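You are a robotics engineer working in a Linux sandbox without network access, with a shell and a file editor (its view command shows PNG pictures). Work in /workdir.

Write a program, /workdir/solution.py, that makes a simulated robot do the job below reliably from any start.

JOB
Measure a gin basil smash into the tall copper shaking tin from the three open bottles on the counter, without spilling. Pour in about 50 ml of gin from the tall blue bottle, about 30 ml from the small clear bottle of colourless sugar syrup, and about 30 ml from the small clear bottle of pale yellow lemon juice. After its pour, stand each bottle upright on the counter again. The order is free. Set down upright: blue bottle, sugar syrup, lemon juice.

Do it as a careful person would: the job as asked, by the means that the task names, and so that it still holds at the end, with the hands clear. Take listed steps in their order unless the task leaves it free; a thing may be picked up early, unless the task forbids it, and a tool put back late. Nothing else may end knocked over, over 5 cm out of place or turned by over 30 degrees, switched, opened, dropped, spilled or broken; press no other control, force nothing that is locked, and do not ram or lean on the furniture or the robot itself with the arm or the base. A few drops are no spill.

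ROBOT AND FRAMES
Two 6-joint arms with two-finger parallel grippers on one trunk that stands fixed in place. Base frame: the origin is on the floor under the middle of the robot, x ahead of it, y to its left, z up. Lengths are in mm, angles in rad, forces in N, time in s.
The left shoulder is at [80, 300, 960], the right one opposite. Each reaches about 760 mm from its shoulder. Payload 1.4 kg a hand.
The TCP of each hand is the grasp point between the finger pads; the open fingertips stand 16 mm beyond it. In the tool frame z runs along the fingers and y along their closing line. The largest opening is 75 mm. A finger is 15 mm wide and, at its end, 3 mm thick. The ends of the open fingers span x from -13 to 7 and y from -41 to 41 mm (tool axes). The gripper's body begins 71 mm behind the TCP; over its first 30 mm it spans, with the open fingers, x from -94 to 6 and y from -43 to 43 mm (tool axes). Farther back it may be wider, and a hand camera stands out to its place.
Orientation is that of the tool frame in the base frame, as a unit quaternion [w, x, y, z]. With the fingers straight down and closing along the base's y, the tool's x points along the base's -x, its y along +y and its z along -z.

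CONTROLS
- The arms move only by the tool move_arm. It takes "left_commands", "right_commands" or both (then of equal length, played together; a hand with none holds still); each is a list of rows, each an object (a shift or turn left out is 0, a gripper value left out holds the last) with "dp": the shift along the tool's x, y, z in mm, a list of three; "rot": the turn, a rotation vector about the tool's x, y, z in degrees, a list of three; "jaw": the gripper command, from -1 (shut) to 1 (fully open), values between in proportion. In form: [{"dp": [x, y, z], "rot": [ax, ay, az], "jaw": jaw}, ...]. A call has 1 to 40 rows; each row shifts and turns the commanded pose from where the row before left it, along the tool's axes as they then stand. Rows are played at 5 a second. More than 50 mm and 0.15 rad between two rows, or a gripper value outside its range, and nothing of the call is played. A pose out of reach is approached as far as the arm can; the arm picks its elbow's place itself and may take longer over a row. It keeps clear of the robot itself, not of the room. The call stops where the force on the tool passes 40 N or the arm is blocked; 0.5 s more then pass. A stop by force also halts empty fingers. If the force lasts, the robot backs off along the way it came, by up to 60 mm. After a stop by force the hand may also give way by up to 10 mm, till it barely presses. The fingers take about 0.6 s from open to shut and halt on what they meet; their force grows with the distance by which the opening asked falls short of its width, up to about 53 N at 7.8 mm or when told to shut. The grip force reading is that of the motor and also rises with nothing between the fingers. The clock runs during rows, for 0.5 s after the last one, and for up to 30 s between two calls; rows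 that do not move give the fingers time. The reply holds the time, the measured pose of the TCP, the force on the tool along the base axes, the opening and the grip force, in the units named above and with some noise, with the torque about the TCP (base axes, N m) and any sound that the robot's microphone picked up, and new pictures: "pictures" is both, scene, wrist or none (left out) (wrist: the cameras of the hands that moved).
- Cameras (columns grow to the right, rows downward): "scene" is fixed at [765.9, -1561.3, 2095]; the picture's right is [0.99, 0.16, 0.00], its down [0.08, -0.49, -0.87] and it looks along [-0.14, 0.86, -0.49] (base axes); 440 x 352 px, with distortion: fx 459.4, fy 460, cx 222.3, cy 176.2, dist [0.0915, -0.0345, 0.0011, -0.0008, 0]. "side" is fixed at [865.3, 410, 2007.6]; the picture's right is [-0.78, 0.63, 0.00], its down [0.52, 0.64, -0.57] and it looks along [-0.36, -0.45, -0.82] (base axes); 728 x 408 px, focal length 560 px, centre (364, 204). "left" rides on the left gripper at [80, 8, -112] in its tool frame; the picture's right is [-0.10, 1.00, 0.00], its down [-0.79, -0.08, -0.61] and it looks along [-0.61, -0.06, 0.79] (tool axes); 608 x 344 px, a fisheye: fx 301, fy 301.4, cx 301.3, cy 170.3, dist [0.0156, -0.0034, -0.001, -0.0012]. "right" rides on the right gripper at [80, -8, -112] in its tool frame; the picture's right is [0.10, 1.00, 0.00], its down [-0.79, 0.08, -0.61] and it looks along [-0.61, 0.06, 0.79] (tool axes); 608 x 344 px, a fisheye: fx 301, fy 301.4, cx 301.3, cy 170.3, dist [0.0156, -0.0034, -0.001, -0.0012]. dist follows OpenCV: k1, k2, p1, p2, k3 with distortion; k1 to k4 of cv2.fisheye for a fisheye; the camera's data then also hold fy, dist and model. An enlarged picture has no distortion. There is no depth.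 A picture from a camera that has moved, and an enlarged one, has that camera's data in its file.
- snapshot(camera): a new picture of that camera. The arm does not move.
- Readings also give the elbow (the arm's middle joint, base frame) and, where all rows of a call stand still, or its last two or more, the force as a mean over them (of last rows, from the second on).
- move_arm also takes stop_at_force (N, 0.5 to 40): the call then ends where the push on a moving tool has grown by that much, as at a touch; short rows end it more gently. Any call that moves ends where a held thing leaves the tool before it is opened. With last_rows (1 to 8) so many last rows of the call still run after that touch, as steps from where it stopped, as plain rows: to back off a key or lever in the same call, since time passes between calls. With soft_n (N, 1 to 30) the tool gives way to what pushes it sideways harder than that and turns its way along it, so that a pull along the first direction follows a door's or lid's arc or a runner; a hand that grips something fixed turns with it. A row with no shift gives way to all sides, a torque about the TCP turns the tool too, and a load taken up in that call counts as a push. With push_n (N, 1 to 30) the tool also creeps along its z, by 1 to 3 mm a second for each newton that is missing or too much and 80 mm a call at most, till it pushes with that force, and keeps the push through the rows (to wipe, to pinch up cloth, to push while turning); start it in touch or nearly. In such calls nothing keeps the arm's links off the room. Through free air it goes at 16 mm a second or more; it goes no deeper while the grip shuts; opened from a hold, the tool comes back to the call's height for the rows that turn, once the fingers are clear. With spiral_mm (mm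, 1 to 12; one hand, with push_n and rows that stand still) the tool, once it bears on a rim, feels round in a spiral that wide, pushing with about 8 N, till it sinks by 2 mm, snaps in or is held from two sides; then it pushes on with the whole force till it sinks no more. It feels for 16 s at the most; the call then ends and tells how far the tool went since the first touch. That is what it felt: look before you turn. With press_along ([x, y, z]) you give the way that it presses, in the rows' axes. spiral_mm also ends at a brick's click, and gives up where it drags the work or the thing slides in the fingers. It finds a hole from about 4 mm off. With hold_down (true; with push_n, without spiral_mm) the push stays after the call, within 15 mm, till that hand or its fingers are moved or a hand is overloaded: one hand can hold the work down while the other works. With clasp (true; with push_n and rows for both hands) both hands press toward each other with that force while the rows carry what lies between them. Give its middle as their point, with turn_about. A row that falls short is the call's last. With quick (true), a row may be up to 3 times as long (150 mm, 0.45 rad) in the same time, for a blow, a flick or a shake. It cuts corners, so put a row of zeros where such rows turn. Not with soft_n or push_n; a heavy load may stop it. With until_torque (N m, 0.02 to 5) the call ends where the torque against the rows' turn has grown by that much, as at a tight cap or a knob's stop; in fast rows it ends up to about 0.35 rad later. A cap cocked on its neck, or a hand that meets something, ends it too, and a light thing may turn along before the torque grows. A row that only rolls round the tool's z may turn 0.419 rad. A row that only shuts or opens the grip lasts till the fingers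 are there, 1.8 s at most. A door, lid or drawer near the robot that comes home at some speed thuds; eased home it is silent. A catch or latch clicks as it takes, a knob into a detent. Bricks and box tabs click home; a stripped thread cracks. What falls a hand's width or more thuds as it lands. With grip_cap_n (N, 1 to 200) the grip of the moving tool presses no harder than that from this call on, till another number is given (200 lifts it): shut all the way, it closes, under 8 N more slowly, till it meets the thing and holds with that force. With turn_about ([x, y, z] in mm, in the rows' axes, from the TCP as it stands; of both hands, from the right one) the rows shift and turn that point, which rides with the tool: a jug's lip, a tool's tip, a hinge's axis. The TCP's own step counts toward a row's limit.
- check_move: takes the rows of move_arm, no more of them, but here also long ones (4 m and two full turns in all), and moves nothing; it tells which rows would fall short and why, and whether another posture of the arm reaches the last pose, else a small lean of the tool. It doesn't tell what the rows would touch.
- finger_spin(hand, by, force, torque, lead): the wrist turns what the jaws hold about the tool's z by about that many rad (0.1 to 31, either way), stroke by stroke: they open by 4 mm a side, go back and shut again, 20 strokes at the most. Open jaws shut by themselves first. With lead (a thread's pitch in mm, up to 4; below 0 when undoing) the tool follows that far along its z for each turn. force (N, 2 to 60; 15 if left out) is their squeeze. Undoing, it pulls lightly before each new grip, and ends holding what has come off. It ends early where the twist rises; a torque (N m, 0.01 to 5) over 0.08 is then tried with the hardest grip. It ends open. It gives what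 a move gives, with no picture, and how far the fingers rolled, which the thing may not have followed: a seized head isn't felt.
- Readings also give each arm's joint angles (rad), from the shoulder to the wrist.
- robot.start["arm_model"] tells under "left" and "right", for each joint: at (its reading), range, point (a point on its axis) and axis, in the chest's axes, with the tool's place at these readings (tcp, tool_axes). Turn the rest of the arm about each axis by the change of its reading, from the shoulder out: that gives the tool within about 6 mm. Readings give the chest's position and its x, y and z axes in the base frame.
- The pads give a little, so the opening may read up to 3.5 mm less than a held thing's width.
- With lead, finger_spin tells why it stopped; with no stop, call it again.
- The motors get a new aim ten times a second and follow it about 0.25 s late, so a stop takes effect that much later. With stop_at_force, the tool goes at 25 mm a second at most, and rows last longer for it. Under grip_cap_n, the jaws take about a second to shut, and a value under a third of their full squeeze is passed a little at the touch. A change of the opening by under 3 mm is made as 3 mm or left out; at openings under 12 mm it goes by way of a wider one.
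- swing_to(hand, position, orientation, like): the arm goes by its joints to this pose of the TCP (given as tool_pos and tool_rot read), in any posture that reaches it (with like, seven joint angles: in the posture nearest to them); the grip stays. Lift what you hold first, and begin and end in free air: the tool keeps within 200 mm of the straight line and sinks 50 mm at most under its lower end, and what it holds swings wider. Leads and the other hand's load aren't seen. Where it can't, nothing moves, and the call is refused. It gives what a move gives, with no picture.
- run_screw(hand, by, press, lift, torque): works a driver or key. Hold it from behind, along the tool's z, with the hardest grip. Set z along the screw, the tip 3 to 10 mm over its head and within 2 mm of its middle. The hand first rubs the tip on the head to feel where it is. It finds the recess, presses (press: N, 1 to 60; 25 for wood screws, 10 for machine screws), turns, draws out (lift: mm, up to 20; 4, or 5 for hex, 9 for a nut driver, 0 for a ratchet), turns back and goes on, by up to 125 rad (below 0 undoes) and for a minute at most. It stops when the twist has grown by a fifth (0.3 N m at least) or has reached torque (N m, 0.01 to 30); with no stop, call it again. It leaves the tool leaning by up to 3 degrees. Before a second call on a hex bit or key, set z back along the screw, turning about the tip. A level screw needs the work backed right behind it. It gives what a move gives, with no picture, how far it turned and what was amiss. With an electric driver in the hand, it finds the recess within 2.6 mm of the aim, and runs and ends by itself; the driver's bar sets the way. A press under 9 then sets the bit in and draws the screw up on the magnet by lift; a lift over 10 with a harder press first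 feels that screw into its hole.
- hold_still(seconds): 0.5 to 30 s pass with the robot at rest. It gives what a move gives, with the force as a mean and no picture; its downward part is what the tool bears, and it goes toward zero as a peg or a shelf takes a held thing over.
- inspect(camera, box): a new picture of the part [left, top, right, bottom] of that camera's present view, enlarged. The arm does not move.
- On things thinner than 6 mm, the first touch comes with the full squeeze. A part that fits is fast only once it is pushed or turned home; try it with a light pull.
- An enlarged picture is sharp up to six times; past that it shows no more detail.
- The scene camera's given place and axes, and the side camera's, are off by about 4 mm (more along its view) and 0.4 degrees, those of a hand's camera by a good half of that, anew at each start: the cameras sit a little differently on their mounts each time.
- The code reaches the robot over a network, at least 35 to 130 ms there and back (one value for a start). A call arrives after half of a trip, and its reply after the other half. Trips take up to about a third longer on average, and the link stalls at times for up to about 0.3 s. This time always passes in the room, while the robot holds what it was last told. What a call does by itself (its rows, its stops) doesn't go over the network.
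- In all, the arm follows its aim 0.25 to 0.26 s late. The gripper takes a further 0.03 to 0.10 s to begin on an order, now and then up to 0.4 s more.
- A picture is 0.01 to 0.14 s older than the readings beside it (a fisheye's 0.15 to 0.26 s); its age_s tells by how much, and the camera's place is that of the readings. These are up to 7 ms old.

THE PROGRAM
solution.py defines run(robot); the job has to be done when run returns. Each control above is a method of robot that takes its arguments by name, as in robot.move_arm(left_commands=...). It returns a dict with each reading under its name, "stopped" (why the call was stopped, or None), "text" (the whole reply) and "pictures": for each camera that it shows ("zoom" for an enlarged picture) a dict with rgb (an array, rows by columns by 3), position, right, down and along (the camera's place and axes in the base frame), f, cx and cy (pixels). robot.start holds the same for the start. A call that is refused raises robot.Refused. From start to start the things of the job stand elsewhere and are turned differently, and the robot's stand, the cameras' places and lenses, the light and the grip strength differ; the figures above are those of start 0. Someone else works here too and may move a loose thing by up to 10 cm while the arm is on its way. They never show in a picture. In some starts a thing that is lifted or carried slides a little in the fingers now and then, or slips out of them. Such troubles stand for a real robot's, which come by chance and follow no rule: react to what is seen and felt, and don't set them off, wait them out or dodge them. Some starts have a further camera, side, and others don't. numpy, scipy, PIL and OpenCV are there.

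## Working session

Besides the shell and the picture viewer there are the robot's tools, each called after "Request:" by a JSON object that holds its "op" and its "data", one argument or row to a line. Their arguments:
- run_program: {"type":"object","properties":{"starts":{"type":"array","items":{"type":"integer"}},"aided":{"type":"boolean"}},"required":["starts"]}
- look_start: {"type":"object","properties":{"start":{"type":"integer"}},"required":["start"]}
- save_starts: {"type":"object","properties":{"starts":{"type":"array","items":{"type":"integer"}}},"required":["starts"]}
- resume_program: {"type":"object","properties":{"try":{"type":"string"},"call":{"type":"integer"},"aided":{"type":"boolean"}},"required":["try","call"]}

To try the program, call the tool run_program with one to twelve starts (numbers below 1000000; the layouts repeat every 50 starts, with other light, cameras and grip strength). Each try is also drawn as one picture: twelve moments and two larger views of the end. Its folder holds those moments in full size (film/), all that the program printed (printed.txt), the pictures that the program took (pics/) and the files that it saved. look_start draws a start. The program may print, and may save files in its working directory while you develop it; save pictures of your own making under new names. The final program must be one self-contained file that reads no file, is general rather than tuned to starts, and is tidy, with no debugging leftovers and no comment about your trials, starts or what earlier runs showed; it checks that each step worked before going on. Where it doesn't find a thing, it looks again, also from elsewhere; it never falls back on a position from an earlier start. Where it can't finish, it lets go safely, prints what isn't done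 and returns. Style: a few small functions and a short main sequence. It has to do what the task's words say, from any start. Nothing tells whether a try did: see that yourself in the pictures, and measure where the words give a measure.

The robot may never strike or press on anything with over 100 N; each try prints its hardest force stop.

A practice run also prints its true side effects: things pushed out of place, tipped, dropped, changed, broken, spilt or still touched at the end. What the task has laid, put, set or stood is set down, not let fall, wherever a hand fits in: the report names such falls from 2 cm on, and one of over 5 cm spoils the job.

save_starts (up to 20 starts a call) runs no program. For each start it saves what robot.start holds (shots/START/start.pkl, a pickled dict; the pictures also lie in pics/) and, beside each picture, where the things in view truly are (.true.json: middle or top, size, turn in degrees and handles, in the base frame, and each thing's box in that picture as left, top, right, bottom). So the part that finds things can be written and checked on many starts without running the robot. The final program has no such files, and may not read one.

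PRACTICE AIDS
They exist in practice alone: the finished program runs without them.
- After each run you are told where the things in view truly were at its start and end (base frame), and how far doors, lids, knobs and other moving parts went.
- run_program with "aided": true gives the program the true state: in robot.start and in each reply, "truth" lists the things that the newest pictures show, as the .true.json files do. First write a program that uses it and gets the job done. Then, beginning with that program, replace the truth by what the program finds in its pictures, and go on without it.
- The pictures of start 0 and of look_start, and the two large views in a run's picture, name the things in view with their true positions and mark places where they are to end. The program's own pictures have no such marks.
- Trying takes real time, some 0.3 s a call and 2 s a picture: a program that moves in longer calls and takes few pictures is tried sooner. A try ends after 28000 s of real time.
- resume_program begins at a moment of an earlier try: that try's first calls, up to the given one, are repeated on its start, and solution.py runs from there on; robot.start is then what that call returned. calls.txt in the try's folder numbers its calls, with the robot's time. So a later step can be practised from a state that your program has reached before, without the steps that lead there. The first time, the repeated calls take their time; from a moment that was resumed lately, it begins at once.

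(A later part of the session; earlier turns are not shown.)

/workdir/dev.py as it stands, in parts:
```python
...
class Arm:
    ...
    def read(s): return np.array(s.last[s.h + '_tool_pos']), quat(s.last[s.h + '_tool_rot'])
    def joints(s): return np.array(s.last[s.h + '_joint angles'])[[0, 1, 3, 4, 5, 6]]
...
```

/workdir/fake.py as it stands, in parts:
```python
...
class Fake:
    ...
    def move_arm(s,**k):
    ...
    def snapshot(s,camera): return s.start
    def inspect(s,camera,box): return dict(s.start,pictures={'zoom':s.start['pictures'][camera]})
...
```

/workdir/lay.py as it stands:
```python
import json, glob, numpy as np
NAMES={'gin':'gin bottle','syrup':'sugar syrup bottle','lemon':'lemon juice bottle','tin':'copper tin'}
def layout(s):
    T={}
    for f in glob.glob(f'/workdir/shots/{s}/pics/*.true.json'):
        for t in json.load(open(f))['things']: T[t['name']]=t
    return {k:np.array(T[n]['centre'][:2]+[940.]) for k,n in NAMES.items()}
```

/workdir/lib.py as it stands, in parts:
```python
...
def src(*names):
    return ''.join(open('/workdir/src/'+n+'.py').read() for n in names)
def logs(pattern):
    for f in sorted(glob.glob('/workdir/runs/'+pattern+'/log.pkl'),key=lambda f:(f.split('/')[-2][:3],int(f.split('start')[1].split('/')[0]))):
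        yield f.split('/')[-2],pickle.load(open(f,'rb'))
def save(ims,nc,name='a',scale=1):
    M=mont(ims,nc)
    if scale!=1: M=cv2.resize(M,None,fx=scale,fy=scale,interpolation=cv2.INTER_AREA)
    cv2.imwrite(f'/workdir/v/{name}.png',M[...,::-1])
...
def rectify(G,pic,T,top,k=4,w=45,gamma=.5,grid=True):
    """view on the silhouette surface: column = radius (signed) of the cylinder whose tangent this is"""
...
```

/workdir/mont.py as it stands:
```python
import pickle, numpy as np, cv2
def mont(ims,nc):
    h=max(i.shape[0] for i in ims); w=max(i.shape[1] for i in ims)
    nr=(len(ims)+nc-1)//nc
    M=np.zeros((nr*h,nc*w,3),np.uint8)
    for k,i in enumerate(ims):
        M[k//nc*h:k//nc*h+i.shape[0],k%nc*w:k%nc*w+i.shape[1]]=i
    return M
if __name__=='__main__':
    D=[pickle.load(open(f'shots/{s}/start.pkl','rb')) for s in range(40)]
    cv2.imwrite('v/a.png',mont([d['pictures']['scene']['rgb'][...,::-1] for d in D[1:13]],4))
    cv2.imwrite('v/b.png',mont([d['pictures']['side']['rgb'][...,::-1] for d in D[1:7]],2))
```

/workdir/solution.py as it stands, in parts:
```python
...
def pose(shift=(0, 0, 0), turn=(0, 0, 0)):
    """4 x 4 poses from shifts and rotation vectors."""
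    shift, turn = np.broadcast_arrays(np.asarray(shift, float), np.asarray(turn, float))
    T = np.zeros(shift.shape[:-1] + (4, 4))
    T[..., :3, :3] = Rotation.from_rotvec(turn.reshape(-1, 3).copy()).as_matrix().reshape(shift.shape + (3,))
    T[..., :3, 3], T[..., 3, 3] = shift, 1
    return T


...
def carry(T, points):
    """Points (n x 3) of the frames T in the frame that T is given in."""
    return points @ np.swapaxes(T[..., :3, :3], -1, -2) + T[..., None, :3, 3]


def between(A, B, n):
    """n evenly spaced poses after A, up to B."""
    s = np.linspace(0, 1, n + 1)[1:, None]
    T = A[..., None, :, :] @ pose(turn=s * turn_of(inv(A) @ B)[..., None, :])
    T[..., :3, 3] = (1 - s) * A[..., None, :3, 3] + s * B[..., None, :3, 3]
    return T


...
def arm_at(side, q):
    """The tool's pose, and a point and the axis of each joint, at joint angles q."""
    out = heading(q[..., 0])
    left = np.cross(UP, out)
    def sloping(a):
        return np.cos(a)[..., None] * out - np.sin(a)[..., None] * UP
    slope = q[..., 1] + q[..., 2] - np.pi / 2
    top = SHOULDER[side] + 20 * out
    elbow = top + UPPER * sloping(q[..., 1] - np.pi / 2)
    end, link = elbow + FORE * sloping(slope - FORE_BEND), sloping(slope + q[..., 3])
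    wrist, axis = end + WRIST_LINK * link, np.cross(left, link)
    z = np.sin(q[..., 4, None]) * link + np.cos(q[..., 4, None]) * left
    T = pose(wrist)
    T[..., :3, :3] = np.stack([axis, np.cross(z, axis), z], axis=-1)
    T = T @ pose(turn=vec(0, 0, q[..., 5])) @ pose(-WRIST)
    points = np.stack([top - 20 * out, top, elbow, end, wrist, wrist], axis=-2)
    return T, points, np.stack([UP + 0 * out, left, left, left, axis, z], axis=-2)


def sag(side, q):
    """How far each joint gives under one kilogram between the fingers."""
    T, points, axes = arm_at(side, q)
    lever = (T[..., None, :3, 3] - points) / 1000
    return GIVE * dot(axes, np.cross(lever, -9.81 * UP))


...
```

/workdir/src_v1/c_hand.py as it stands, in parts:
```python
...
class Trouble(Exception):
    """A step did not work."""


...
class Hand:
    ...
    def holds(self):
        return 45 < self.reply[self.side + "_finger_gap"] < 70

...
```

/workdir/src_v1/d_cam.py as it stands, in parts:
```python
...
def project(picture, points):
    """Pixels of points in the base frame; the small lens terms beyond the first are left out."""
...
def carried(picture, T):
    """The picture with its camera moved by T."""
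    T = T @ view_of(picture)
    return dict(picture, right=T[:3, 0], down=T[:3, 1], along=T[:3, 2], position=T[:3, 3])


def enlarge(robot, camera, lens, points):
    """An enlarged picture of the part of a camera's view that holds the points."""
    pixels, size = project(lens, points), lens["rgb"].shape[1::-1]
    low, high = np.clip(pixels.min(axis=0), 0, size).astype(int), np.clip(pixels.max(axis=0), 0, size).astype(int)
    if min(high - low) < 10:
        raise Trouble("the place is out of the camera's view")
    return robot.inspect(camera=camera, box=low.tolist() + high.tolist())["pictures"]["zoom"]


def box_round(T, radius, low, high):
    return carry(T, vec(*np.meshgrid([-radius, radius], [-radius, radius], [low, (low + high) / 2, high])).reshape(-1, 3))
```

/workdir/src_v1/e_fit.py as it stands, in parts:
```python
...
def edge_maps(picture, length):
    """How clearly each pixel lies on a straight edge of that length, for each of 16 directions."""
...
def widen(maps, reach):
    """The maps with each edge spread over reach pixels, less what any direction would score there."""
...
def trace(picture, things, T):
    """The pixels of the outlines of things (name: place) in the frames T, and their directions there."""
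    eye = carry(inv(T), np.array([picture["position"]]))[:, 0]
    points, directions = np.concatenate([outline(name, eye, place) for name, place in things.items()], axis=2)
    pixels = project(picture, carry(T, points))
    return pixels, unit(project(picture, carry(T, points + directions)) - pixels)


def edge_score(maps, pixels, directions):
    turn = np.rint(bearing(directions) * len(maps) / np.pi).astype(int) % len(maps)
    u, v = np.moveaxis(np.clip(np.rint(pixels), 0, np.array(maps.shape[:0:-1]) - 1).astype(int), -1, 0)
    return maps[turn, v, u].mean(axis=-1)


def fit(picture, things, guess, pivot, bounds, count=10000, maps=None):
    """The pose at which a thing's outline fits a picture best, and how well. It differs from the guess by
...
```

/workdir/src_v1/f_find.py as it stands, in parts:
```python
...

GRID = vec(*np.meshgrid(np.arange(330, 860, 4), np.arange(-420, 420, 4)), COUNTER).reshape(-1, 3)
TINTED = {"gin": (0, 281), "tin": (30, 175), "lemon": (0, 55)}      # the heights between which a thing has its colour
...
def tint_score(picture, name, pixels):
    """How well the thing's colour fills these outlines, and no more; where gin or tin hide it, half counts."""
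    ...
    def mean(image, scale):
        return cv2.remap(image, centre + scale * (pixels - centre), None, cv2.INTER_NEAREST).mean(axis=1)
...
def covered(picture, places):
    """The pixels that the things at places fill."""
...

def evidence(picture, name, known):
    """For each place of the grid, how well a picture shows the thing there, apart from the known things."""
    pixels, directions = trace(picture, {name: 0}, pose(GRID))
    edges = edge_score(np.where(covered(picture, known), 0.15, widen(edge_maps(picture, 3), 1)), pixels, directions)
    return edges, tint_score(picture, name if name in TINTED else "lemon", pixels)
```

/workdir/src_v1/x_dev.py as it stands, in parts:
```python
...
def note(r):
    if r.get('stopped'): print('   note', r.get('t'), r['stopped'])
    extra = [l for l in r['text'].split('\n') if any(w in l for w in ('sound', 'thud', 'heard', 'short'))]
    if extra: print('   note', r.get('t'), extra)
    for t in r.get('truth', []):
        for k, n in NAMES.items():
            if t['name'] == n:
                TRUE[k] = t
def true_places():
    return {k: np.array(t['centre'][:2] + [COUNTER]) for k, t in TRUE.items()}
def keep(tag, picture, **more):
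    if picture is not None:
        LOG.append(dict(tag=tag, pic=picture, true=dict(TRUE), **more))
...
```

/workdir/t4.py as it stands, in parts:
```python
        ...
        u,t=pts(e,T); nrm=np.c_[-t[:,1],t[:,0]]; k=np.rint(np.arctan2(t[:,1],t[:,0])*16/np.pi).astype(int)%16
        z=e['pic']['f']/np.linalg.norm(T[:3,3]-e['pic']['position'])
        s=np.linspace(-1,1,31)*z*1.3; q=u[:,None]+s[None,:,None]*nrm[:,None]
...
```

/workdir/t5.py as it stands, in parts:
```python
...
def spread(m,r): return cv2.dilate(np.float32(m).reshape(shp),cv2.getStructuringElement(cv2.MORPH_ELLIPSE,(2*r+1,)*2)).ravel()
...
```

```bash
cd /workdir && python3 - <<'EOF'
import pickle,numpy as np
D=[pickle.load(open(f'shots/{s}/start.pkl','rb')) for s in range(40)]
for k in ('left_tool_pos','right_tool_pos','chest position','left_joint angles','right_joint angles'):
    a=np.array([d[k] for d in D]); print(k,a.min(0),a.max(0))
print([s for s,d in enumerate(D) if 'side' in d['pictures']])
print(D[0].keys())
EOF
cat > src/a_geo.py <<'EOF'
import contextlib

import cv2
import numpy as np
from numpy.linalg import inv, norm
from scipy.linalg import block_diag
from scipy.sparse.csgraph import shortest_path
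from scipy.spatial.transform import Rotation

UP = np.array([0.0, 0.0, 1.0])
COUNTER = 940.0                      # height of the counter top
CLUTTER = 150.0                      # height of the glassware at the back of the counter
SHOULDER = {"left": np.array([60.0, 300.0, 960.0]), "right": np.array([60.0, -300.0, 960.0])}

# Outlines as (radius, height), in mm.
SHAPE = {"gin": np.array([(27.5, 0), (32.5, 5), (32.5, 139), (14.6, 217), (13, 281)]),
         "syrup": np.array([(24.5, 0), (29, 5), (29, 84.5), (14.4, 142), (13.1, 197)]),
         "lemon": np.array([(24.5, 0), (29, 5), (29, 102.5), (14.3, 145), (13.4, 197)]),
         "tin": np.array([(29, 0), (31, 3), (38.4, 110), (43.2, 175)])}
BORE = {"gin": (29.7, 7.7), "syrup": (26.5, 7.7), "lemon": (26.5, 7.7)}     # the liquid's radius, and the height of its floor
MASS = {"gin": 0.6, "syrup": 0.33, "lemon": 0.33}
DOSE = {"gin": 50.0, "syrup": 30.0, "lemon": 30.0}

# The arm: link lengths, the wrist's centre in the tool frame, joint limits and give (rad per N m).
UPPER, FORE, FORE_BEND, WRIST_LINK = 264.0, 252.2, 0.240, 74.0
WRIST = np.array([-44.0, 0.0, -166.4])
LOW = np.radians([-140, -78, 27, -74, 8, -112])
HIGH = np.radians([140, 112, 170, 84, 172, 112])
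GIVE = 1 / np.array([80.0, 80.0, 70.0, 10.0, 10.0, 10.0])


class Trouble(Exception):
    """A step did not work."""


# ---------------------------------------------------------------- poses and kinematics

def unit(v):
    return v / norm(v, axis=-1, keepdims=True)


def dot(a, b):
    return np.sum(a * b, axis=-1)


def vec(*parts):
    return np.stack(np.broadcast_arrays(*parts), axis=-1).astype(float)


def heading(angle):
    return vec(np.cos(angle), np.sin(angle), 0)


def bearing(v):
    return np.arctan2(v[..., 1], v[..., 0])


def combinations(*values):
    return [a.ravel() for a in np.meshgrid(*values)]


def pose(shift=(0, 0, 0), turn=(0, 0, 0)):
    """4 x 4 poses from shifts and rotation vectors."""
    shift, turn = np.broadcast_arrays(np.asarray(shift, float), np.asarray(turn, float))
    T = np.zeros(shift.shape[:-1] + (4, 4))
    T[..., :3, :3] = Rotation.from_rotvec(turn.reshape(-1, 3).copy()).as_matrix().reshape(shift.shape + (3,))
    T[..., :3, 3], T[..., 3, 3] = shift, 1
    return T


def turn_of(T):
    return Rotation.from_matrix(T[..., :3, :3].reshape(-1, 3, 3)).as_rotvec().reshape(T.shape[:-2] + (3,))


def carry(T, points):
    """Points (n x 3) of the frames T in the frame that T is given in."""
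    return points @ np.swapaxes(T[..., :3, :3], -1, -2) + T[..., None, :3, 3]


def strides(poses):
    """The length of each step between poses, as a share of the longest row that the arm takes."""
    steps = inv(poses[:-1]) @ poses[1:]
    return np.maximum(norm(steps[:, :3, 3], axis=1) / 50, norm(turn_of(steps), axis=1) / 0.15)


def between(A, B, n):
    """n evenly spaced poses after A, up to B."""
    s = np.linspace(0, 1, n + 1)[1:, None]
    T = A[..., None, :, :] @ pose(turn=s * turn_of(inv(A) @ B)[..., None, :])
    T[..., :3, 3] = (1 - s) * A[..., None, :3, 3] + s * B[..., None, :3, 3]
    return T


def joints_for(side, T):
    """Joint angles, elbow up, for tool poses; the arm is stretched toward those out of reach."""
    w = carry(T, WRIST[None])[..., 0, :] - SHOULDER[side]
    out, z = heading(bearing(w)), T[..., :3, 2]
    left = np.cross(UP, out)
    link = unit(z - left * dot(z, left)[..., None])
    axis = np.cross(left, link)
    p = w - WRIST_LINK * link - 20 * out
    far, rise = np.clip(norm(p, axis=-1), 50, UPPER + FORE - 1), np.arctan2(p[..., 2], dot(p, out))
    upper = rise + np.arccos((UPPER ** 2 + far ** 2 - FORE ** 2) / (2 * UPPER * far))
    fore = rise - np.arccos((FORE ** 2 + far ** 2 - UPPER ** 2) / (2 * FORE * far)) - FORE_BEND
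    return vec(bearing(w), np.pi / 2 - upper, upper - fore, fore - np.arctan2(link[..., 2], dot(link, out)),
               np.arccos(dot(z, left)), np.arctan2(-dot(T[..., :3, 1], axis), dot(T[..., :3, 0], axis)))


def arm_at(side, q):
    """The tool's pose, and a point and the axis of each joint, at joint angles q."""
    out = heading(q[..., 0])
    left = np.cross(UP, out)
    def sloping(a):
        return np.cos(a)[..., None] * out - np.sin(a)[..., None] * UP
    slope = q[..., 1] + q[..., 2] - np.pi / 2
    top = SHOULDER[side] + 20 * out
    elbow = top + UPPER * sloping(q[..., 1] - np.pi / 2)
    end, link = elbow + FORE * sloping(slope - FORE_BEND), sloping(slope + q[..., 3])
    wrist, axis = end + WRIST_LINK * link, np.cross(left, link)
    z = np.sin(q[..., 4, None]) * link + np.cos(q[..., 4, None]) * left
    T = pose(wrist)
    T[..., :3, :3] = np.stack([axis, np.cross(z, axis), z], axis=-1)
    T = T @ pose(turn=vec(0, 0, q[..., 5])) @ pose(-WRIST)
    points = np.stack([top - 20 * out, top, elbow, end, wrist, wrist], axis=-2)
    return T, points, np.stack([UP + 0 * out, left, left, left, axis, z], axis=-2)


def tool_at(side, q):
    return arm_at(side, q)[0]


def sag(side, q):
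    """How far each joint gives under one kilogram between the fingers."""
    T, points, axes = arm_at(side, q)
    lever = (T[..., None, :3, 3] - points) / 1000
    return GIVE * dot(axes, np.cross(lever, -9.81 * UP))


def paced(side, stops, most=100):
    """Rows of joint angles that pass through the stops at an even, moderate speed."""
    fine = np.concatenate([np.linspace(a, b, 10) for a, b in zip(stops, stops[1:])])
    way = np.r_[0, np.cumsum(strides(tool_at(side, fine)))]
    marks = np.linspace(0, way[-1], min(int(2.2 * way[-1]) + 2, most) + 1)[1:]
    return np.column_stack([np.interp(marks, way, joint) for joint in fine.T])
EOF
cat > src/b_plan.py <<'EOF'


# ---------------------------------------------------------------- planning

def grip_pose(height, pitch):
    """A bottle's frame (origin at its foot, z up its axis, x away from the hand) in the tool frame."""
    return pose(turn=[0, -np.radians(90 + pitch), 0]) @ pose([-3, 0, -height])


# The best grips come first; the later ones reach farther.
GRIPS = {"gin": [grip_pose(94, 19), grip_pose(100, 8)],
         "syrup": [grip_pose(56, 23), grip_pose(68, 17)],
         "lemon": [grip_pose(56, 23), grip_pose(68, 17), grip_pose(90, 7)]}
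LOOKING = grip_pose(78, 23)          # like a grip, but farther from the counter
MARGIN = 8.0                         # the least room that a plan has to leave
SPOTS = vec(*combinations([450, 530], np.arange(-320, 301, 77)), COUNTER)        # where bottles may be stood


def standing(place, yaw, grip):
    """The tool's pose that holds a bottle upright at place."""
    return pose(place, vec(0, 0, yaw)) @ inv(grip)


def tilted(name, grip, lip, yaw, toward, tilt):
    """The tool's pose that tilts a bottle toward a bearing, with the middle of its mouth at lip."""
    return pose(lip, np.cross(UP, heading(toward)) * np.asarray(tilt)[..., None]) @ standing(-SHAPE[name][-1, 1] * UP, yaw, grip)


def gauging(upright):
    """Two poses that lean a held bottle toward the camera and to either side, to show its level."""
    return [upright @ pose(turn=[0, -0.22, 0]) @ pose(WRIST, angle * UP) @ pose(-WRIST) for angle in (-0.3, 0.3)]


def lookouts(side, shift=0.0):
    """Two poses from which a hand's camera sees the counter; the hand rests at the last."""
    sign = np.sign(SHOULDER[side][1])
    return [standing(vec(x, sign * y, COUNTER + z), sign * yaw, grip_pose(68, pitch))
            for x, y, z, yaw, pitch in [(237, 206 + shift, 175, -0.5, 45), (285, 362 + shift, 100, -0.6, 38)]]


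def balls_round(name=None, grip=None):
    """Spheres (x, y, z, radius) in the tool frame round the hand and its camera, and round the bottle that it holds."""
    half = 37.5 if name is None else SHAPE[name][2, 0]
    finger = [(-3, 0, 8, 8), (-10, 0, -15, 15), (-20, 3, -42, 21), (-10, 9, -72, 21), (-45, 9, -72, 21), (-79, 6, -73, 18)]
    body = [(-44, 0, -88, 30), (-44, 0, -125, 33), (-44, 0, -166, 38), (30, 0, -112, 12), (55, 0, -112, 14), (80, 0, -112, 17)]
    balls = np.array([(x, s * (y + half), z, r) for x, y, z, r in finger for s in (-1, 1)] + body)
    if name is None:
        return balls
    heights = np.linspace(half - 8, SHAPE[name][-1, 1] - 8, 7)
    return np.r_[balls, np.c_[carry(grip, vec(0, 0, heights)), np.interp(heights, *SHAPE[name].T[::-1]) + 2]]


def within_limits(q):
    return np.all((q > LOW) & (q < HIGH), axis=-1)


def clearance(side, q, balls, places, back=np.inf):
    """Least distance of arm, hand and load from the counter, the things at places and any glassware beyond x = back."""
    T, links, _ = arm_at(side, q)
    arm = np.array([(0, 0, 0, 1, 0, 0), (0, 0, 0.25, 0.75, 0, 0), (0, 0, 0.5, 0.5, 0, 0), (0, 0, 0.75, 0.25, 0, 0)]) @ links
    x, y, z = np.moveaxis(np.concatenate([carry(T, balls[:, :3]), arm], axis=-2) - COUNTER * UP, -1, 0)
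    free = np.minimum(z, np.hypot(np.maximum(back - x, 0), np.maximum(z - CLUTTER, 0))) + 20
    for name, place in places.items():
        shape, away = SHAPE[name], np.hypot(x - place[0], y - place[1])
        columns = [shape[-1]] if name == "tin" else [shape[2] + [0, 15], [shape[2:4, 0].mean(), shape[3, 1] - 10], shape[4]]
        for radius, top in columns:
            free = np.minimum(free, np.hypot(np.maximum(away - radius, 0), np.maximum(z - top, 0)))
    return np.where(within_limits(q), (free - np.r_[balls[:, 3], 48, 40, 40, 40]).min(axis=-1), -100.0)


def without(places, name):
    return {k: v for k, v in places.items() if k != name}


def plan_reach(side, name, places, grip, twist=0.0, above=0.0):
    """The room that the open hand has on its way to a bottle's place, and the direction from which it best comes."""
    swerve = np.radians(np.arange(-55, 56, 5))
    yaw = bearing(places[name] - SHOULDER[side]) + swerve
    line = places[name] - heading(yaw)[:, None] * np.array([[0], [0], [25], [50], [75], [100]]) + above * UP * np.eye(6, 1)
    room = clearance(side, joints_for(side, standing(line, yaw[:, None], grip)), balls_round(), without(places, name)).min(axis=-1)
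    best = np.argmax(np.minimum(room, 25) - 12 * (swerve - twist) ** 2)
    return room[best], yaw[best]


def plan_pour(side, name, places, grip):
    """The room that the best way of pouring into the tin has, that way as (lip, yaw, toward), and the upright pose before it."""
    tin = places["tin"]
    swerve, way, rise, aside = combinations(np.radians(np.arange(-45, 46, 9)), np.radians([-105, -90, -78, 78, 90, 105]),
                                            [45, 55, 65, 75, 90], [0, 9, 18])
    cost = 0.2 * rise + 0.02 * aside ** 2 + 20 * np.abs(np.cos(way)) + 3 * swerve ** 2
    yaw = bearing(tin - SHOULDER[side]) + swerve
    lip = tin + (175 + rise[:, None]) * UP - 16 * heading(yaw + way) - aside[:, None] * heading(yaw)
    arc = np.stack([tilted(name, grip, lip, yaw, yaw + way, np.radians(tilt)) for tilt in (70, 84, 96)], axis=1)
    able = within_limits(joints_for(side, arc)).all(axis=1) | (cost == cost.min())
    cost, lip, yaw, way, rise, arc = (a[able] for a in (cost, lip, yaw, way, rise, arc))
    out = bearing(arc[:, 1, :3, 3] - SHOULDER[side])
    ready = standing(SHOULDER[side] + 420 * heading(out) + (110 + rise[:, None]) * UP, out + 0.35 * np.sign(yaw - out), grip)
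    path = np.concatenate([np.stack([*gauging(ready), pose(-30 * UP) @ ready], axis=1), between(ready, arc[:, 0], 5), arc[:, 1:]], axis=1)
    room = clearance(side, joints_for(side, path), balls_round(name, grip), without(places, name), tin[0] + 50).min(axis=-1)
    best = np.argmax(np.minimum(room, 20) + 3 * np.minimum(room, MARGIN + 2) - cost)
    return room[best], (lip[best], yaw[best], yaw[best] + way[best]), ready[best]


def plan_route(side, start, end, balls, places, grip):
    """Joint angles to pass through from start to end, by way of upright poses in front of the shoulder."""
    radius, yaw, lift = combinations([250, 340, 440], np.radians(np.arange(-50, 51, 20)), [60, 215])
    spots = SHOULDER[side] * [1, 1, 0] + radius[:, None] * heading(yaw) + (COUNTER + lift[:, None]) * UP
    stops = np.concatenate([[start, end], joints_for(side, standing(spots, yaw, grip))])
    a, b = np.triu_indices(len(stops), 1)
    room = clearance(side, np.linspace(stops[a], stops[b], 10)[1:-1], balls, places, 600)
    cost = np.zeros((len(stops), len(stops)))
    cost[a, b] = 80 + 200 * norm(stops[a] - stops[b], axis=1) + (np.maximum(45 - room, 0) ** 2).sum(axis=0)
    previous = shortest_path(cost, directed=False, indices=1, return_predecessors=True)[1]
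    route = [0]
    while route[-1] != 1:
        route.append(previous[route[-1]])
    return stops[route]


def prospect(name, places):
    """How well a bottle can be poured from its place, or else be brought to a better one; and by which hand and grip."""
    ways = [(side, k) for side in SHOULDER for k in range(len(GRIPS[name]))]
    reach, pour = (np.array([min(plan(side, name, places, GRIPS[name][k])[0], 25) for side, k in ways]) for plan in (plan_reach, plan_pour))
    rank, both = np.array([k for _, k in ways]), np.minimum(reach, pour)
    merit = np.where(both > MARGIN, both - 30 * rank, reach + min(pour.max() - 15, 0) - 50 - 5 * rank)
    side, k = ways[merit.argmax()]
    return merit.max(), side, GRIPS[name][k]


def choose_spot(side, name, places, grip, waiting, twist):
    """Where and from which direction to stand a held bottle, so that the waiting ones can still be poured."""
    choices = []
    for spot in [places[name], *SPOTS]:
        after = {**places, name: spot}
        room, yaw = plan_reach(side, name, after, grip, -twist, above=45)
        room = min(room, *(norm(spot - place) - 85 for place in without(places, name).values()))
        merit = sum(prospect(other, after)[0] for other in waiting) if room > MARGIN else -1000
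        choices.append((merit + 2 * min(room, 25) - 0.02 * norm(spot - places[name]), yaw, tuple(spot)))
    _, yaw, spot = max(choices)
    return np.array(spot), yaw
EOF
cat > t_plan.py <<'EOF'
from lib import *
exec(src('a_geo','b_plan'))
from lay import *
import time
from multiprocessing import Pool
def one(s):
    P=layout(s); o=f'{s:2d} '; waiting=list(DOSE); t=time.time()
    for step in range(6):
        if not waiting: break
        c={n:prospect(n,P) for n in waiting}; n=max(c,key=lambda n:c[n][0]+5*(n=='gin')); m,side,grip=c[n]
        k=[i for i,g in enumerate(GRIPS[n]) if g is grip][0]
        r,yaw=plan_reach(side,n,P,grip); rp,(lip,y,tw),rd=plan_pour(side,n,P,grip)
        o+=f'| {n[0].upper()}{side[0]}{k} r{r:.0f} '
        if m>-25 and rp>MARGIN:
            waiting.remove(n); o+=f'p{rp:.0f} h{lip[2]-1115:.0f} w{np.degrees(tw-y):.0f} a{-(lip-P["tin"])@heading(y):.0f} '
        else: o+='RELAY '
        spot,yaw=choose_spot(side,n,P,grip,waiting,0)
        if norm(spot-P[n])>1: o+=f'>{spot[0]:.0f},{spot[1]:.0f} '
        P[n]=spot
    return o+(' FAIL' if waiting else '')+f' {time.time()-t:.0f}s'
with Pool(2) as p: print('\n'.join(p.map(one,range(40))))
EOF
time OMP_NUM_THREADS=1 python3 t_plan.py
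```

```text
left_tool_pos [ 235.6  297.9 1031.1] [ 309.7  458.9 1035.1]
right_tool_pos [ 234.4 -479.9 1032.2] [ 255.6 -460.1 1035. ]
chest position [-2.000e-01 -2.000e-01  9.598e+02] [2.000e-01 2.000e-01 9.603e+02]
left_joint angles [-0.63   0.021  0.     1.524  1.515  1.562 -0.625] [ 0.007  0.087  0.     1.585  1.541  1.581 -0.003]
right_joint angles [-0.641  0.021  0.     1.581  1.422  1.559 -0.644] [-0.632  0.026  0.     1.587  1.541  1.581 -0.623]
[0, 1, 2, 3, 4, 5, 6, 7, 8, 9, 10, 11, 12, 13, 14, 15, 16, 17, 18, 19, 20, 21, 22, 23, 24, 25, 26, 27, 28, 29, 30, 31, 32, 33, 34, 35, 36, 37, 38, 39]
dict_keys(['stopped', 'text', 't', 'left_tool_pos', 'left_tool_rot', 'left_contact_force', 'left_moment', 'left_finger_gap', 'left_grasp_force', 'left_joint angles', 'left_elbow', 'right_tool_pos', 'right_tool_rot', 'right_contact_force', 'right_moment', 'right_finger_gap', 'right_grasp_force', 'right_joint angles', 'right_elbow', 'chest position', 'chest axes', 'pictures', 'arm_model'])
 0 | Gl0 r58 p26 h55 w90 a0 | Sl0 r29 p27 h90 w-90 a-0 >530,-166 | Ll0 r-100 RELAY >530,142 | Ll0 r29 p27 h90 w-90 a-0  26s
 1 | Gl0 r58 p26 h55 w90 a0 | Sr0 r29 p27 h90 w-90 a0 | Ll0 r29 p27 h90 w-90 a-0  23s
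 2 | Gl0 r58 p26 h55 w90 a0 >450,296 | Sl0 r29 p27 h90 w90 a0 | Ll0 r26 p27 h90 w90 a0  10s
 3 | Gl0 r58 p26 h55 w90 a-0 >450,-89 | Sr0 r29 p27 h90 w-90 a-0 | Ll0 r29 p27 h90 w-90 a0  21s
 4 | Gl0 r58 p26 h55 w90 a-0 >450,-89 | Sr0 r29 p27 h90 w-90 a0 | Ll0 r27 p27 h90 w-90 a0  24s
 5 | Gr0 r58 p26 h55 w-90 a0 >450,-12 | Sr0 r29 p27 h90 w90 a-0 | Ll0 r29 p27 h90 w-90 a0  17s
 6 | Gr0 r58 p26 h55 w-90 a-0 | Sr0 r29 p15 h75 w-90 a9 | Ll0 r28 RELAY >530,-12 | Lr0 r29 p15 h75 w-90 a9  8s
 7 | Gr0 r58 p26 h55 w-90 a-0 >450,65 | Sr0 r29 p27 h90 w90 a0 | Ll0 r25 p27 h90 w-90 a0  19s
 8 | Gl0 r58 p26 h55 w90 a0 >450,-12 | Ll0 r29 p28 h90 w-90 a9 | Sr0 r29 p11 h65 w90 a18  8s
 9 | Gl0 r58 p21 h55 w90 a-0 >450,219 | Sl0 r29 p27 h90 w90 a-0 | Ll0 r24 p27 h90 w90 a-0  11s
10 | Gr0 r31 p26 h55 w-90 a0 | Sr0 r26 p27 h90 w-90 a0 | Ll0 r29 p27 h90 w-90 a0  27s
11 | Gl0 r58 p26 h55 w90 a0 | Sr0 r29 p27 h90 w90 a0 | Ll0 r29 p27 h90 w-90 a-0  15s
12 | Gl0 r58 p23 h55 w90 a0 | Ll0 r29 p18 h75 w-90 a18 | Sl0 r29 p18 h75 w90 a18 >530,-12  5s
13 | Gl0 r34 p26 h55 w90 a0 | Ll0 r29 p27 h90 w-90 a-0 | Sr0 r25 p27 h90 w-90 a-0  16s
14 | Gl0 r53 p26 h55 w90 a-0 | Sr0 r29 p18 h75 w90 a18 | Ll1 r27 p12 h55 w-90 a18  6s
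15 | Gr0 r58 p25 h55 w-90 a-0 | Sr0 r29 p27 h90 w90 a-0 >450,-320 | Lr0 r28 p24 h90 w90 a0  12s
16 | Sr0 r29 p27 h90 w90 a0 >450,-243 | Gr0 r58 p26 h55 w-90 a-0 | Ll0 r29 p20 h90 w-105 a14  13s
17 | Gl0 r58 p26 h55 w90 a0 | Sr0 r29 p27 h90 w90 a0 >530,-243 | Ll0 r29 p27 h90 w-90 a-0 >530,142  25s
18 | Gl0 r58 p26 h55 w90 a0 | Sr0 r29 p27 h90 w90 a-0 | Ll0 r29 p27 h90 w-90 a-0  21s
19 | Gl0 r58 p26 h55 w90 a0 >450,-89 | Ll0 r29 p11 h65 w-90 a18 | Sr0 r27 RELAY >530,65 | Sl0 r29 p11 h65 w90 a18  5s
20 | Gl0 r56 p26 h55 w90 a-0 | Sr0 r29 p27 h90 w90 a0 | Ll0 r29 p28 h90 w-90 a9  21s
21 | Gl0 r46 p26 h55 w78 a3 >450,-89 | Sl0 r29 p27 h90 w90 a0 | Ll0 r29 p27 h90 w-90 a-0  10s
22 | Gr0 r42 p26 h55 w-90 a0 >450,-12 | Sr0 r29 p27 h90 w90 a-0 | Ll0 r29 p27 h90 w-90 a-0  14s
23 | Gl0 r58 p26 h55 w90 a0 >530,65 | Ll0 r29 p28 h90 w90 a9 | Sr0 r16 p27 h90 w90 a-0 >530,-166  19s
24 | Gl0 r47 p26 h55 w90 a0 >450,65 | Sr0 r29 p27 h90 w90 a-0 | Ll0 r29 p24 h90 w-90 a9  11s
25 | Gr0 r58 p26 h55 w-90 a-0 >450,-12 | Sr0 r28 p27 h90 w90 a9 | Ll0 r29 p27 h90 w-90 a0  23s
26 | Gl0 r28 p26 h55 w-90 a0 >530,142 | Sr0 r29 p28 h90 w90 a9 | Ll0 r26 p27 h90 w90 a-0 >530,-12  16s
27 | Gr0 r58 p26 h55 w-90 a0 >450,-12 | Sl0 r27 p28 h90 w-90 a9 >450,-243 | Ll0 r29 p28 h90 w-90 a9  15s
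28 | Gr0 r58 p26 h55 w-90 a-0 >450,-12 | Sr0 r29 p27 h90 w90 a-0 | Ll0 r29 p27 h90 w-90 a0  18s
29 | Gl0 r58 p26 h55 w90 a0 >450,-12 | Sr0 r29 p27 h90 w90 a-0 | Ll0 r29 p18 h75 w-90 a18  12s
30 | Gl0 r58 p26 h55 w90 a0 >450,219 | Sr0 r29 p27 h90 w90 a-0 | Lr0 r29 p27 h90 w-90 a0  16s
31 | Gl0 r58 p26 h55 w90 a-0 >450,-166 | Sr0 r28 p27 h90 w-90 a0 | Ll0 r29 p28 h90 w-90 a9  19s
32 | Gl0 r58 p26 h55 w90 a0 >530,65 | Ll0 r29 p18 h75 w-90 a18 | Sr0 r29 p18 h75 w90 a18  6s
33 | Gr0 r58 p18 h45 w-90 a9 | Sr0 r29 p15 h75 w90 a9 | Ll0 r29 RELAY >530,219 | Lr0 r27 p21 h90 w90 a18 >450,219  7s
34 | Gl0 r58 p26 h55 w90 a0 >450,142 | Sr0 r29 p27 h90 w90 a-0 | Lr0 r29 p27 h90 w-90 a0  11s
35 | Gr0 r38 p22 h55 w90 a0 >530,-166 | Sr0 r29 p27 h90 w-90 a-0 | Ll0 r29 p18 h75 w-90 a18  12s
36 | Gl0 r58 p26 h55 w90 a-0 | Sr0 r29 p27 h90 w90 a-0 | Ll0 r29 p27 h90 w-90 a0  20s
37 | Gr0 r31 p26 h55 w-90 a-0 >450,-12 | Sr0 r29 p27 h90 w90 a-0 | Ll0 r29 p27 h90 w-90 a0  12s
38 | Gl0 r58 p26 h55 w90 a0 | Sr0 r29 p27 h90 w90 a-0 | Ll0 r29 p28 h90 w-90 a9  15s
39 | Gl0 r58 p26 h55 w90 a-0 | Ll0 r29 p27 h90 w-90 a0 | Sr0 r29 p20 h90 w105 a14  10s
real	5m37.454s
user	8m50.335s
sys	0m35.354s
```

```bash
cd /workdir && python3 - <<'EOF'
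import re
s=open('src/b_plan.py').read()
s=s.replace('''def grip_pose(height, pitch):''','''def grip_pose(height, pitch, ahead=3):''').replace("pose([-3, 0, -height])","pose([-ahead, 0, -height])")
s=s.replace("grip_pose(90, 7)","grip_pose(89, 7, 9)")
s=s.replace("np.minimum(room, 20) + 3 * np.minimum(room, MARGIN + 2) - cost","np.minimum(room, 16) + 3 * np.minimum(room, MARGIN + 2) - cost")
s=s.replace("[45, 55, 65, 75, 90], [0, 9, 18])","[45, 55, 65, 75, 82, 90], [0, 9, 18])")
open('src/b_plan.py','w').write(s)
EOF
cat > src/c_hand.py <<'EOF'


# ---------------------------------------------------------------- knowing where things are

class Belief:
    """A Kalman filter over the errors of the arms' joint readings and the places of the things."""

    PARTS = {"left": np.arange(6), "right": np.arange(6, 12), **{name: np.arange(2) + 12 + 2 * k for k, name in enumerate(SHAPE)}}

    def __init__(self):
        self.mean = np.zeros(20)
        self.spread = np.diag(np.r_[np.radians(2 * [0.6, 0.7, 0.7, 2.5, 2.0, 2.5]), np.zeros(8)] ** 2)

    def __getitem__(self, part):
        return self.mean[self.PARTS[part]]

    def places(self):
        return {name: np.r_[self[name], COUNTER] for name in SHAPE}

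    def set_place(self, name, place, doubt=25.0):
        part = self.PARTS[name]
        self.spread[part] = self.spread[:, part] = 0
        self.mean[part], self.spread[part, part] = place[:2], doubt ** 2

    def sight(self, picture, name, seen):
        """Learn from the pose at which a hand's picture shows a thing that stands on the counter."""
        side, ends = picture["side"], vec(0, 0, [0, SHAPE[name][-1, 1]])
        found = carry(inv(picture["tool"]) @ seen, ends)
        rays = found - carry(inv(picture["tool"]), np.array([picture["position"]]))
        states = self.mean + 1e-4 * np.r_[np.zeros((1, 20)), np.eye(20)]
        frames = inv(tool_at(side, picture["angles"] + states[:, self.PARTS[side]])) @ pose(vec(*states[:, self.PARTS[name]].T, COUNTER))
        expected = carry(frames, ends).reshape(-1, 6)
        slope, miss = (expected[1:] - expected[0]).T / 1e-4, found.ravel() - expected[0]
        noise = (0.8 + 0.003 * norm(rays[0])) ** 2 * np.eye(6) + 0.015 ** 2 * (block_diag(*[np.outer(r, r) for r in rays]) + np.outer(rays, rays))
        doubt = slope @ self.spread @ slope.T
        gain = self.spread @ slope.T @ inv(doubt + noise * max(1, miss @ inv(doubt + noise) @ miss / 10))
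        self.mean, self.spread = self.mean + gain @ miss, self.spread - gain @ slope @ self.spread


# ---------------------------------------------------------------- moving a hand

class Hand:
    """One arm. It is told true joint angles; its commands allow for the readings' errors, for sag and for friction."""

    def __init__(self, robot, side, belief):
        self.robot, self.side, self.belief, self.reply = robot, side, belief, robot.start
        self.lens = carried(robot.start["pictures"][side], inv(self.reading()))
        self.held, self.grip, self.load = None, None, 0.0       # the bottle, its frame in the tool frame, and the mass borne
        self.resume()

    def reading(self):
        w, x, y, z = self.reply[self.side + "_tool_rot"]
        return pose(self.reply[self.side + "_tool_pos"], Rotation.from_quat([x, y, z, w]).as_rotvec())

    def angles(self):
        return np.delete(self.reply[self.side + "_joint angles"], 2)

    def measured(self):
        return tool_at(self.side, self.angles() + self.belief[self.side])

    def goal(self):
        return tool_at(self.side, self.aim + self.belief[self.side])

    def holds(self):
        return self.held is not None and abs(self.reply[self.side + "_finger_gap"] + 4 - 2 * SHAPE[self.held][2, 0]) < 7

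    def resume(self):
        """Take the pose at which the arm has come to rest as its aim."""
        self.aim, self.trim, self.command = self.angles(), np.zeros(6), self.reading()
        self.load *= self.holds()
        with contextlib.suppress(self.robot.Refused):
            self.swing_to(self.aim)

    def check(self):
        note(self.reply)  # dev
        why = self.reply["stopped"] or ("out of reach" in self.reply["text"] and "the arm fell short")
        if why:
            self.reply = self.robot.hold_still(seconds=1)
            self.resume()
            raise Trouble(why)

    def swing_to(self, aim):
        command = tool_at(self.side, aim - self.load * sag(self.side, aim))
        self.reply = self.robot.swing_to(hand=self.side, position=command[:3, 3].tolist(), like=self.reply[self.side + "_joint angles"],
                                         orientation=np.roll(Rotation.from_matrix(command[:3, :3]).as_quat(), 1).tolist())
        self.aim, self.trim, self.command = aim, np.zeros(6), command

    def swing(self, T):
        """Go to a pose nearby, by the joints."""
        q = joints_for(self.side, T)
        try:
            self.swing_to(q - self.belief[self.side])
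        except self.robot.Refused:
            note(dict(text='', stopped='swing refused'))  # dev
            self.follow(paced(self.side, [self.aim + self.belief[self.side], q]))
        self.check()

    def play(self, commands, jaw=None):
        poses = np.concatenate([[self.command], commands])
        poses = np.concatenate([poses[:1], *(between(A, B, int(1.02 * s) + 1) for A, B, s in zip(poses, commands, strides(poses)))])
        rows = [{"dp": step[:3, 3].tolist(), "rot": np.degrees(turn_of(step)).tolist()} for step in inv(poses[:-1]) @ poses[1:]]
        if jaw is not None:
            rows[0]["jaw"] = jaw
        if len(rows) > 40 and self.held: print('   LONG', len(rows), len(commands))  # dev
        for first in range(0, len(rows), 40):
            self.reply = self.robot.move_arm(**{self.side + "_commands": rows[first:first + 40]})
            self.check()
        self.command = commands[-1]

    def follow(self, q, loads=None, trim=0.0):
        """One row for each set of joint angles and its load, while the trim changes evenly to its new value."""
        loads = np.full(len(q), self.load) if loads is None else loads
        aims = q - self.belief[self.side]
        trims = np.linspace(self.trim, trim + np.zeros(6), len(q) + 1)[1:]
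        self.aim, self.load, self.trim = aims[-1], loads[-1], trims[-1]
        self.play(tool_at(self.side, aims - loads[:, None] * sag(self.side, aims) + trims))

    def go(self, T, rows, trim=0.0):
        """Move in a straight line."""
        self.follow(joints_for(self.side, between(self.goal(), T, rows)), trim=trim)

    def settle(self):
        """Press on against the joints' friction till the tool is at its goal."""
        for _ in range(3):
            if norm((self.measured() - self.goal())[:3, 3]) > 1.5:
                self.go(self.goal(), 2, np.clip(self.trim + self.aim - self.angles(), -0.06, 0.06))

    def set_jaw(self, jaw):
        self.play(np.array([self.command] * 4), jaw)

    def travel(self, end, lower=False):
        """Move round the things to a pose, in one call. A gripped bottle is first lifted, and with lower it is set down at the end."""
        side, start, mass = self.side, self.goal(), MASS.get(self.held, 0.0)
        rise, descent = np.zeros((2, 0, 6))
        if mass > self.load:
            rise = joints_for(side, between(start, pose(50 * UP - 15 * heading(bearing(start[:3, 2]))) @ start, 8))
        if lower:
            descent = joints_for(side, between(pose(45 * UP) @ end, end, 12))
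            end = pose(45 * UP) @ end
        stops = plan_route(side, rise[-1] if len(rise) else self.aim + self.belief[side], joints_for(side, end), balls_round(self.held, self.grip),
                           without(self.belief.places(), self.held), GRIPS[self.held or "syrup"][0])
        route = paced(side, stops, 40 - len(rise) - len(descent) if mass else 80)
        shares = np.r_[np.linspace(0, 1, len(rise) + 1)[1:], np.ones(len(route)), np.linspace(1, 0, len(descent) + 1)[1:]]
        self.follow(np.concatenate([rise, route, descent]), mass * shares)

    def look(self, points=None):
        """A picture from this hand's camera at its true pose, enlarged to the points if they are given."""
        if points is None:
            self.reply = self.robot.snapshot(camera=self.side)
        else:
            self.reply = self.robot.inspect(camera=self.side, box=box_in(carried(self.lens, self.measured()), points))
        note(self.reply)  # dev
        picture = self.reply["pictures"][self.side if points is None else "zoom"]
        return dict(carried(picture, self.measured() @ inv(self.reading())), side=self.side, angles=self.angles(), tool=self.measured())
EOF
python3 - <<'EOF'
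s=open('/workdir/src/d_cam.py').read()
i=s.index('def enlarge'); j=s.index('def box_round')
s=s[:i]+'''def box_in(picture, points):
    """The part of a picture that holds the points."""
    pixels, size = project(picture, points), picture["rgb"].shape[1::-1]
    low, high = np.clip(pixels.min(axis=0), 0, size).astype(int), np.clip(pixels.max(axis=0), 0, size).astype(int)
    if min(high - low) < 10:
        raise Trouble("the place is out of the camera's view")
    return low.tolist() + high.tolist()


'''+'''def box_round(T, radius, low, high):
    return carry(T, vec(*combinations([-radius, radius], [-radius, radius], [low, (low + high) / 2, high])))
'''
open('/workdir/src/d_cam.py','w').write(s)
s=open('/workdir/src/f_find.py').read()
s=s.replace('''GRID = vec(*np.meshgrid(np.arange(330, 860, 4), np.arange(-420, 420, 4)), COUNTER).reshape(-1, 3)''','''GRID = vec(*combinations(np.arange(330, 860, 4), np.arange(-420, 420, 4)), COUNTER)       # where the things may stand
ZONE = vec(*combinations([360, 830], [-400, 400], [COUNTER, COUNTER + 240]))''')
s=s[:s.index('def evidence')]+'''def evidence(picture, name, known):
    """For each place of the grid, how well a picture shows the thing there, apart from the known things."""
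    pixels, directions = trace(picture, {name: 0}, pose(GRID))
    score = edge_score(np.where(covered(picture, known), 0.15, widen(edge_maps(picture, 3), 1)), pixels, directions)
    return score + (tint_score(picture, name, pixels) * (0.5 if name == "lemon" else 0.8) if name in TINTED else 0)


def overview(robot, camera):
    return robot.inspect(camera=camera, box=box_in(robot.start["pictures"][camera], ZONE))["pictures"]["zoom"]


def best_place(name, scores, least):
    """The place of the grid that scores highest, if it stands out."""
    best = scores.argmax()
    print('  find', name, round(float(scores[best]), 2), round(float(scores[norm(GRID - GRID[best], axis=1) > 40].max()), 2))  # dev
    if scores[best] < least or scores[norm(GRID - GRID[best], axis=1) > 40].max() > 0.96 * scores[best]:
        raise Trouble(f"the {name} was not found")
    return GRID[best]


def align(picture, known, bounds):
    """The motion that brings the known things to where a picture shows them, and how well they fit there."""
    frame, facing = pose(known["tin"]), vec(0, 0, bearing(known["tin"] - picture["position"]))
    seen, score = fit(picture, {name: place - known["tin"] for name, place in known.items()}, frame, pose(picture["position"], facing), np.array(bounds))
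    return seen @ inv(frame), score


def survey(robot, hands, belief, shift):
    """Find gin and tin by their colour in the scene camera, align all other cameras by them, and find the clear bottles in all."""
    pictures = []
    for hand in hands.values():
        hand.set_jaw(-1)
        for T in lookouts(hand.side, shift):
            hand.follow(paced(hand.side, [hand.aim + belief[hand.side], joints_for(hand.side, T)]))
            pictures.append(hand.look())
        hand.set_jaw(1)
    views = [overview(robot, "scene")]
    keep('survey', views[0], pictures=pictures)  # dev
    known = {name: best_place(name, evidence(views[0], name, {}), 0.7) for name in ("gin", "tin")}
    for name, place in known.items():
        belief.set_place(name, place)
    for picture in pictures:
        motion, score = align(picture, known, [25, 25, 16, 7, 9, 2])
        print('  align', round(float(score), 2), end='')  # dev
        if score > 0.2:
            views.append(carried(picture, inv(motion)))
            for name, place in known.items():
                belief.sight(picture, name, motion @ pose(place))
    if "side" in robot.start["pictures"]:
        picture = overview(robot, "side")
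        views.append(carried(picture, inv(align(picture, known, [25, 25, 8, 1, 1, 0.5])[0])))
    error = np.mean([belief.places()[name] - place for name, place in known.items()], axis=0)
    for name in ("lemon", "syrup"):
        scores = [np.float32(evidence(view, name, known)).reshape(len(set(GRID[:, 1])), -1) for view in views]
        total = np.mean([cv2.dilate(s, cv2.getStructuringElement(cv2.MORPH_ELLIPSE, (5, 5))) + 0.1 * s for s in scores], axis=0).ravel()
        known[name] = best_place(name, total * np.all([norm(GRID - place, axis=1) > 60 for place in known.values()], axis=0), 0.2)
        belief.set_place(name, known[name] + error)
    print('  errors', {k: (v - true_places().get(k, v))[:2] for k, v in belief.places().items()}, np.degrees(belief.mean[:12]))  # dev
    return known["tin"]


def watch_tin(robot, place):
    """Make sure that the tin is still where the scene camera saw it."""
    scores = evidence(overview(robot, "scene"), "tin", {})
    if scores.max() > max(scores[norm(GRID - place, axis=1) < 7].max() + 0.2, 0.85):
        raise Trouble("the tin has been moved")
'''
open('/workdir/src/f_find.py','w').write(s)
EOF
sed -i 's/np\.linalg\.norm/norm/g' src/*.py; cat t4.py | head -30
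```

```text
from lib import *
from scipy.optimize import least_squares
from scipy.ndimage import map_coordinates
exec(src('a_geo','b_plan','c_hand','d_cam','e_fit')); G=globals()
name=sys.argv[1]
top=SHAPE[name][-1,1]; S=SHAPE[name]
x=np.array([S[0,0],S[2,0],S[2,1],S[3,0],S[3,1],S[4,0],BORE[name][1]])
def mk(x):
    SHAPE[name]=np.array([(x[0],0),(x[1],5),(x[1],x[2]),(x[3],x[4]),(x[5],top)]); BORE[name]=(BORE[name][0],x[6])
E=[]
for n,l in logs('014*'):
    for e in l:
        if e['tag'] in('pre','tin') and (e['name']==name or name=='gin'):
            T0=truepose(G,e,name); px=project(e['pic'],carry(T0,vec(0,0,np.array([0,top]))))
            if (px>10).all() and (px<598).all() or name=='gin'==e['name']: E.append((e,T0))
E=E[:14]
maps=[edge_maps(e['pic'],7) for e,T0 in E]
def pts(e,T):
    u,t=trace(e['pic'],name,T[None]); return u[0],t[0]
for outer in range(2):
  Ts=[fit_standing(e['pic'],name,T0[:3,3],14,maps=m)[0] for (e,T0),m in zip(E,maps)]
  for it in range(3):
    obs=[]
    for (e,T0),m,T in zip(E,maps,Ts):
        u,t=pts(e,T); nrm=np.c_[-t[:,1],t[:,0]]; k=np.rint(np.arctan2(t[:,1],t[:,0])*16/np.pi).astype(int)%16
        z=e['pic']['f']/np.linalg.norm(T[:3,3]-e['pic']['position'])
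        s=np.linspace(-1,1,31)*z*1.3; q=u[:,None]+s[None,:,None]*nrm[:,None]
        v=map_coordinates(m,[k[:,None]+0*q[...,0],q[...,1],q[...,0]],order=1); b=v.argmax(1)
        w=(v.max(1)>.35)&(b>0)&(b<30); obs.append((u+s[b,None]*nrm,nrm,w/z))
    def res(y):
```

```bash
cd /workdir && cat > tt.py <<'EOF'
from lib import *
exec(src('a_geo','b_plan','d_cam','e_fit')); G=globals()
ims=[]
for n,L in logs('032_*'):
    for name in DOSE:
        E=[e for e in L if e['tag']=='level' and e['name']==name]
        if not E: continue
        print(n,name,len(E))
        e=E[0]; p=e['pictures'][1]
        im=rectify(G,p,e['grip'],200 if name=='gin' else 160,k=4 if name=='gin' else 4.6,w=36,grid=False)
        ims.append(im)
save(ims,6)
EOF
python3 tt.py
```

```text
032_start1 gin 5
032_start1 syrup 1
032_start4 gin 5
032_start4 syrup 5
032_start8 gin 5
032_start8 lemon 5
```

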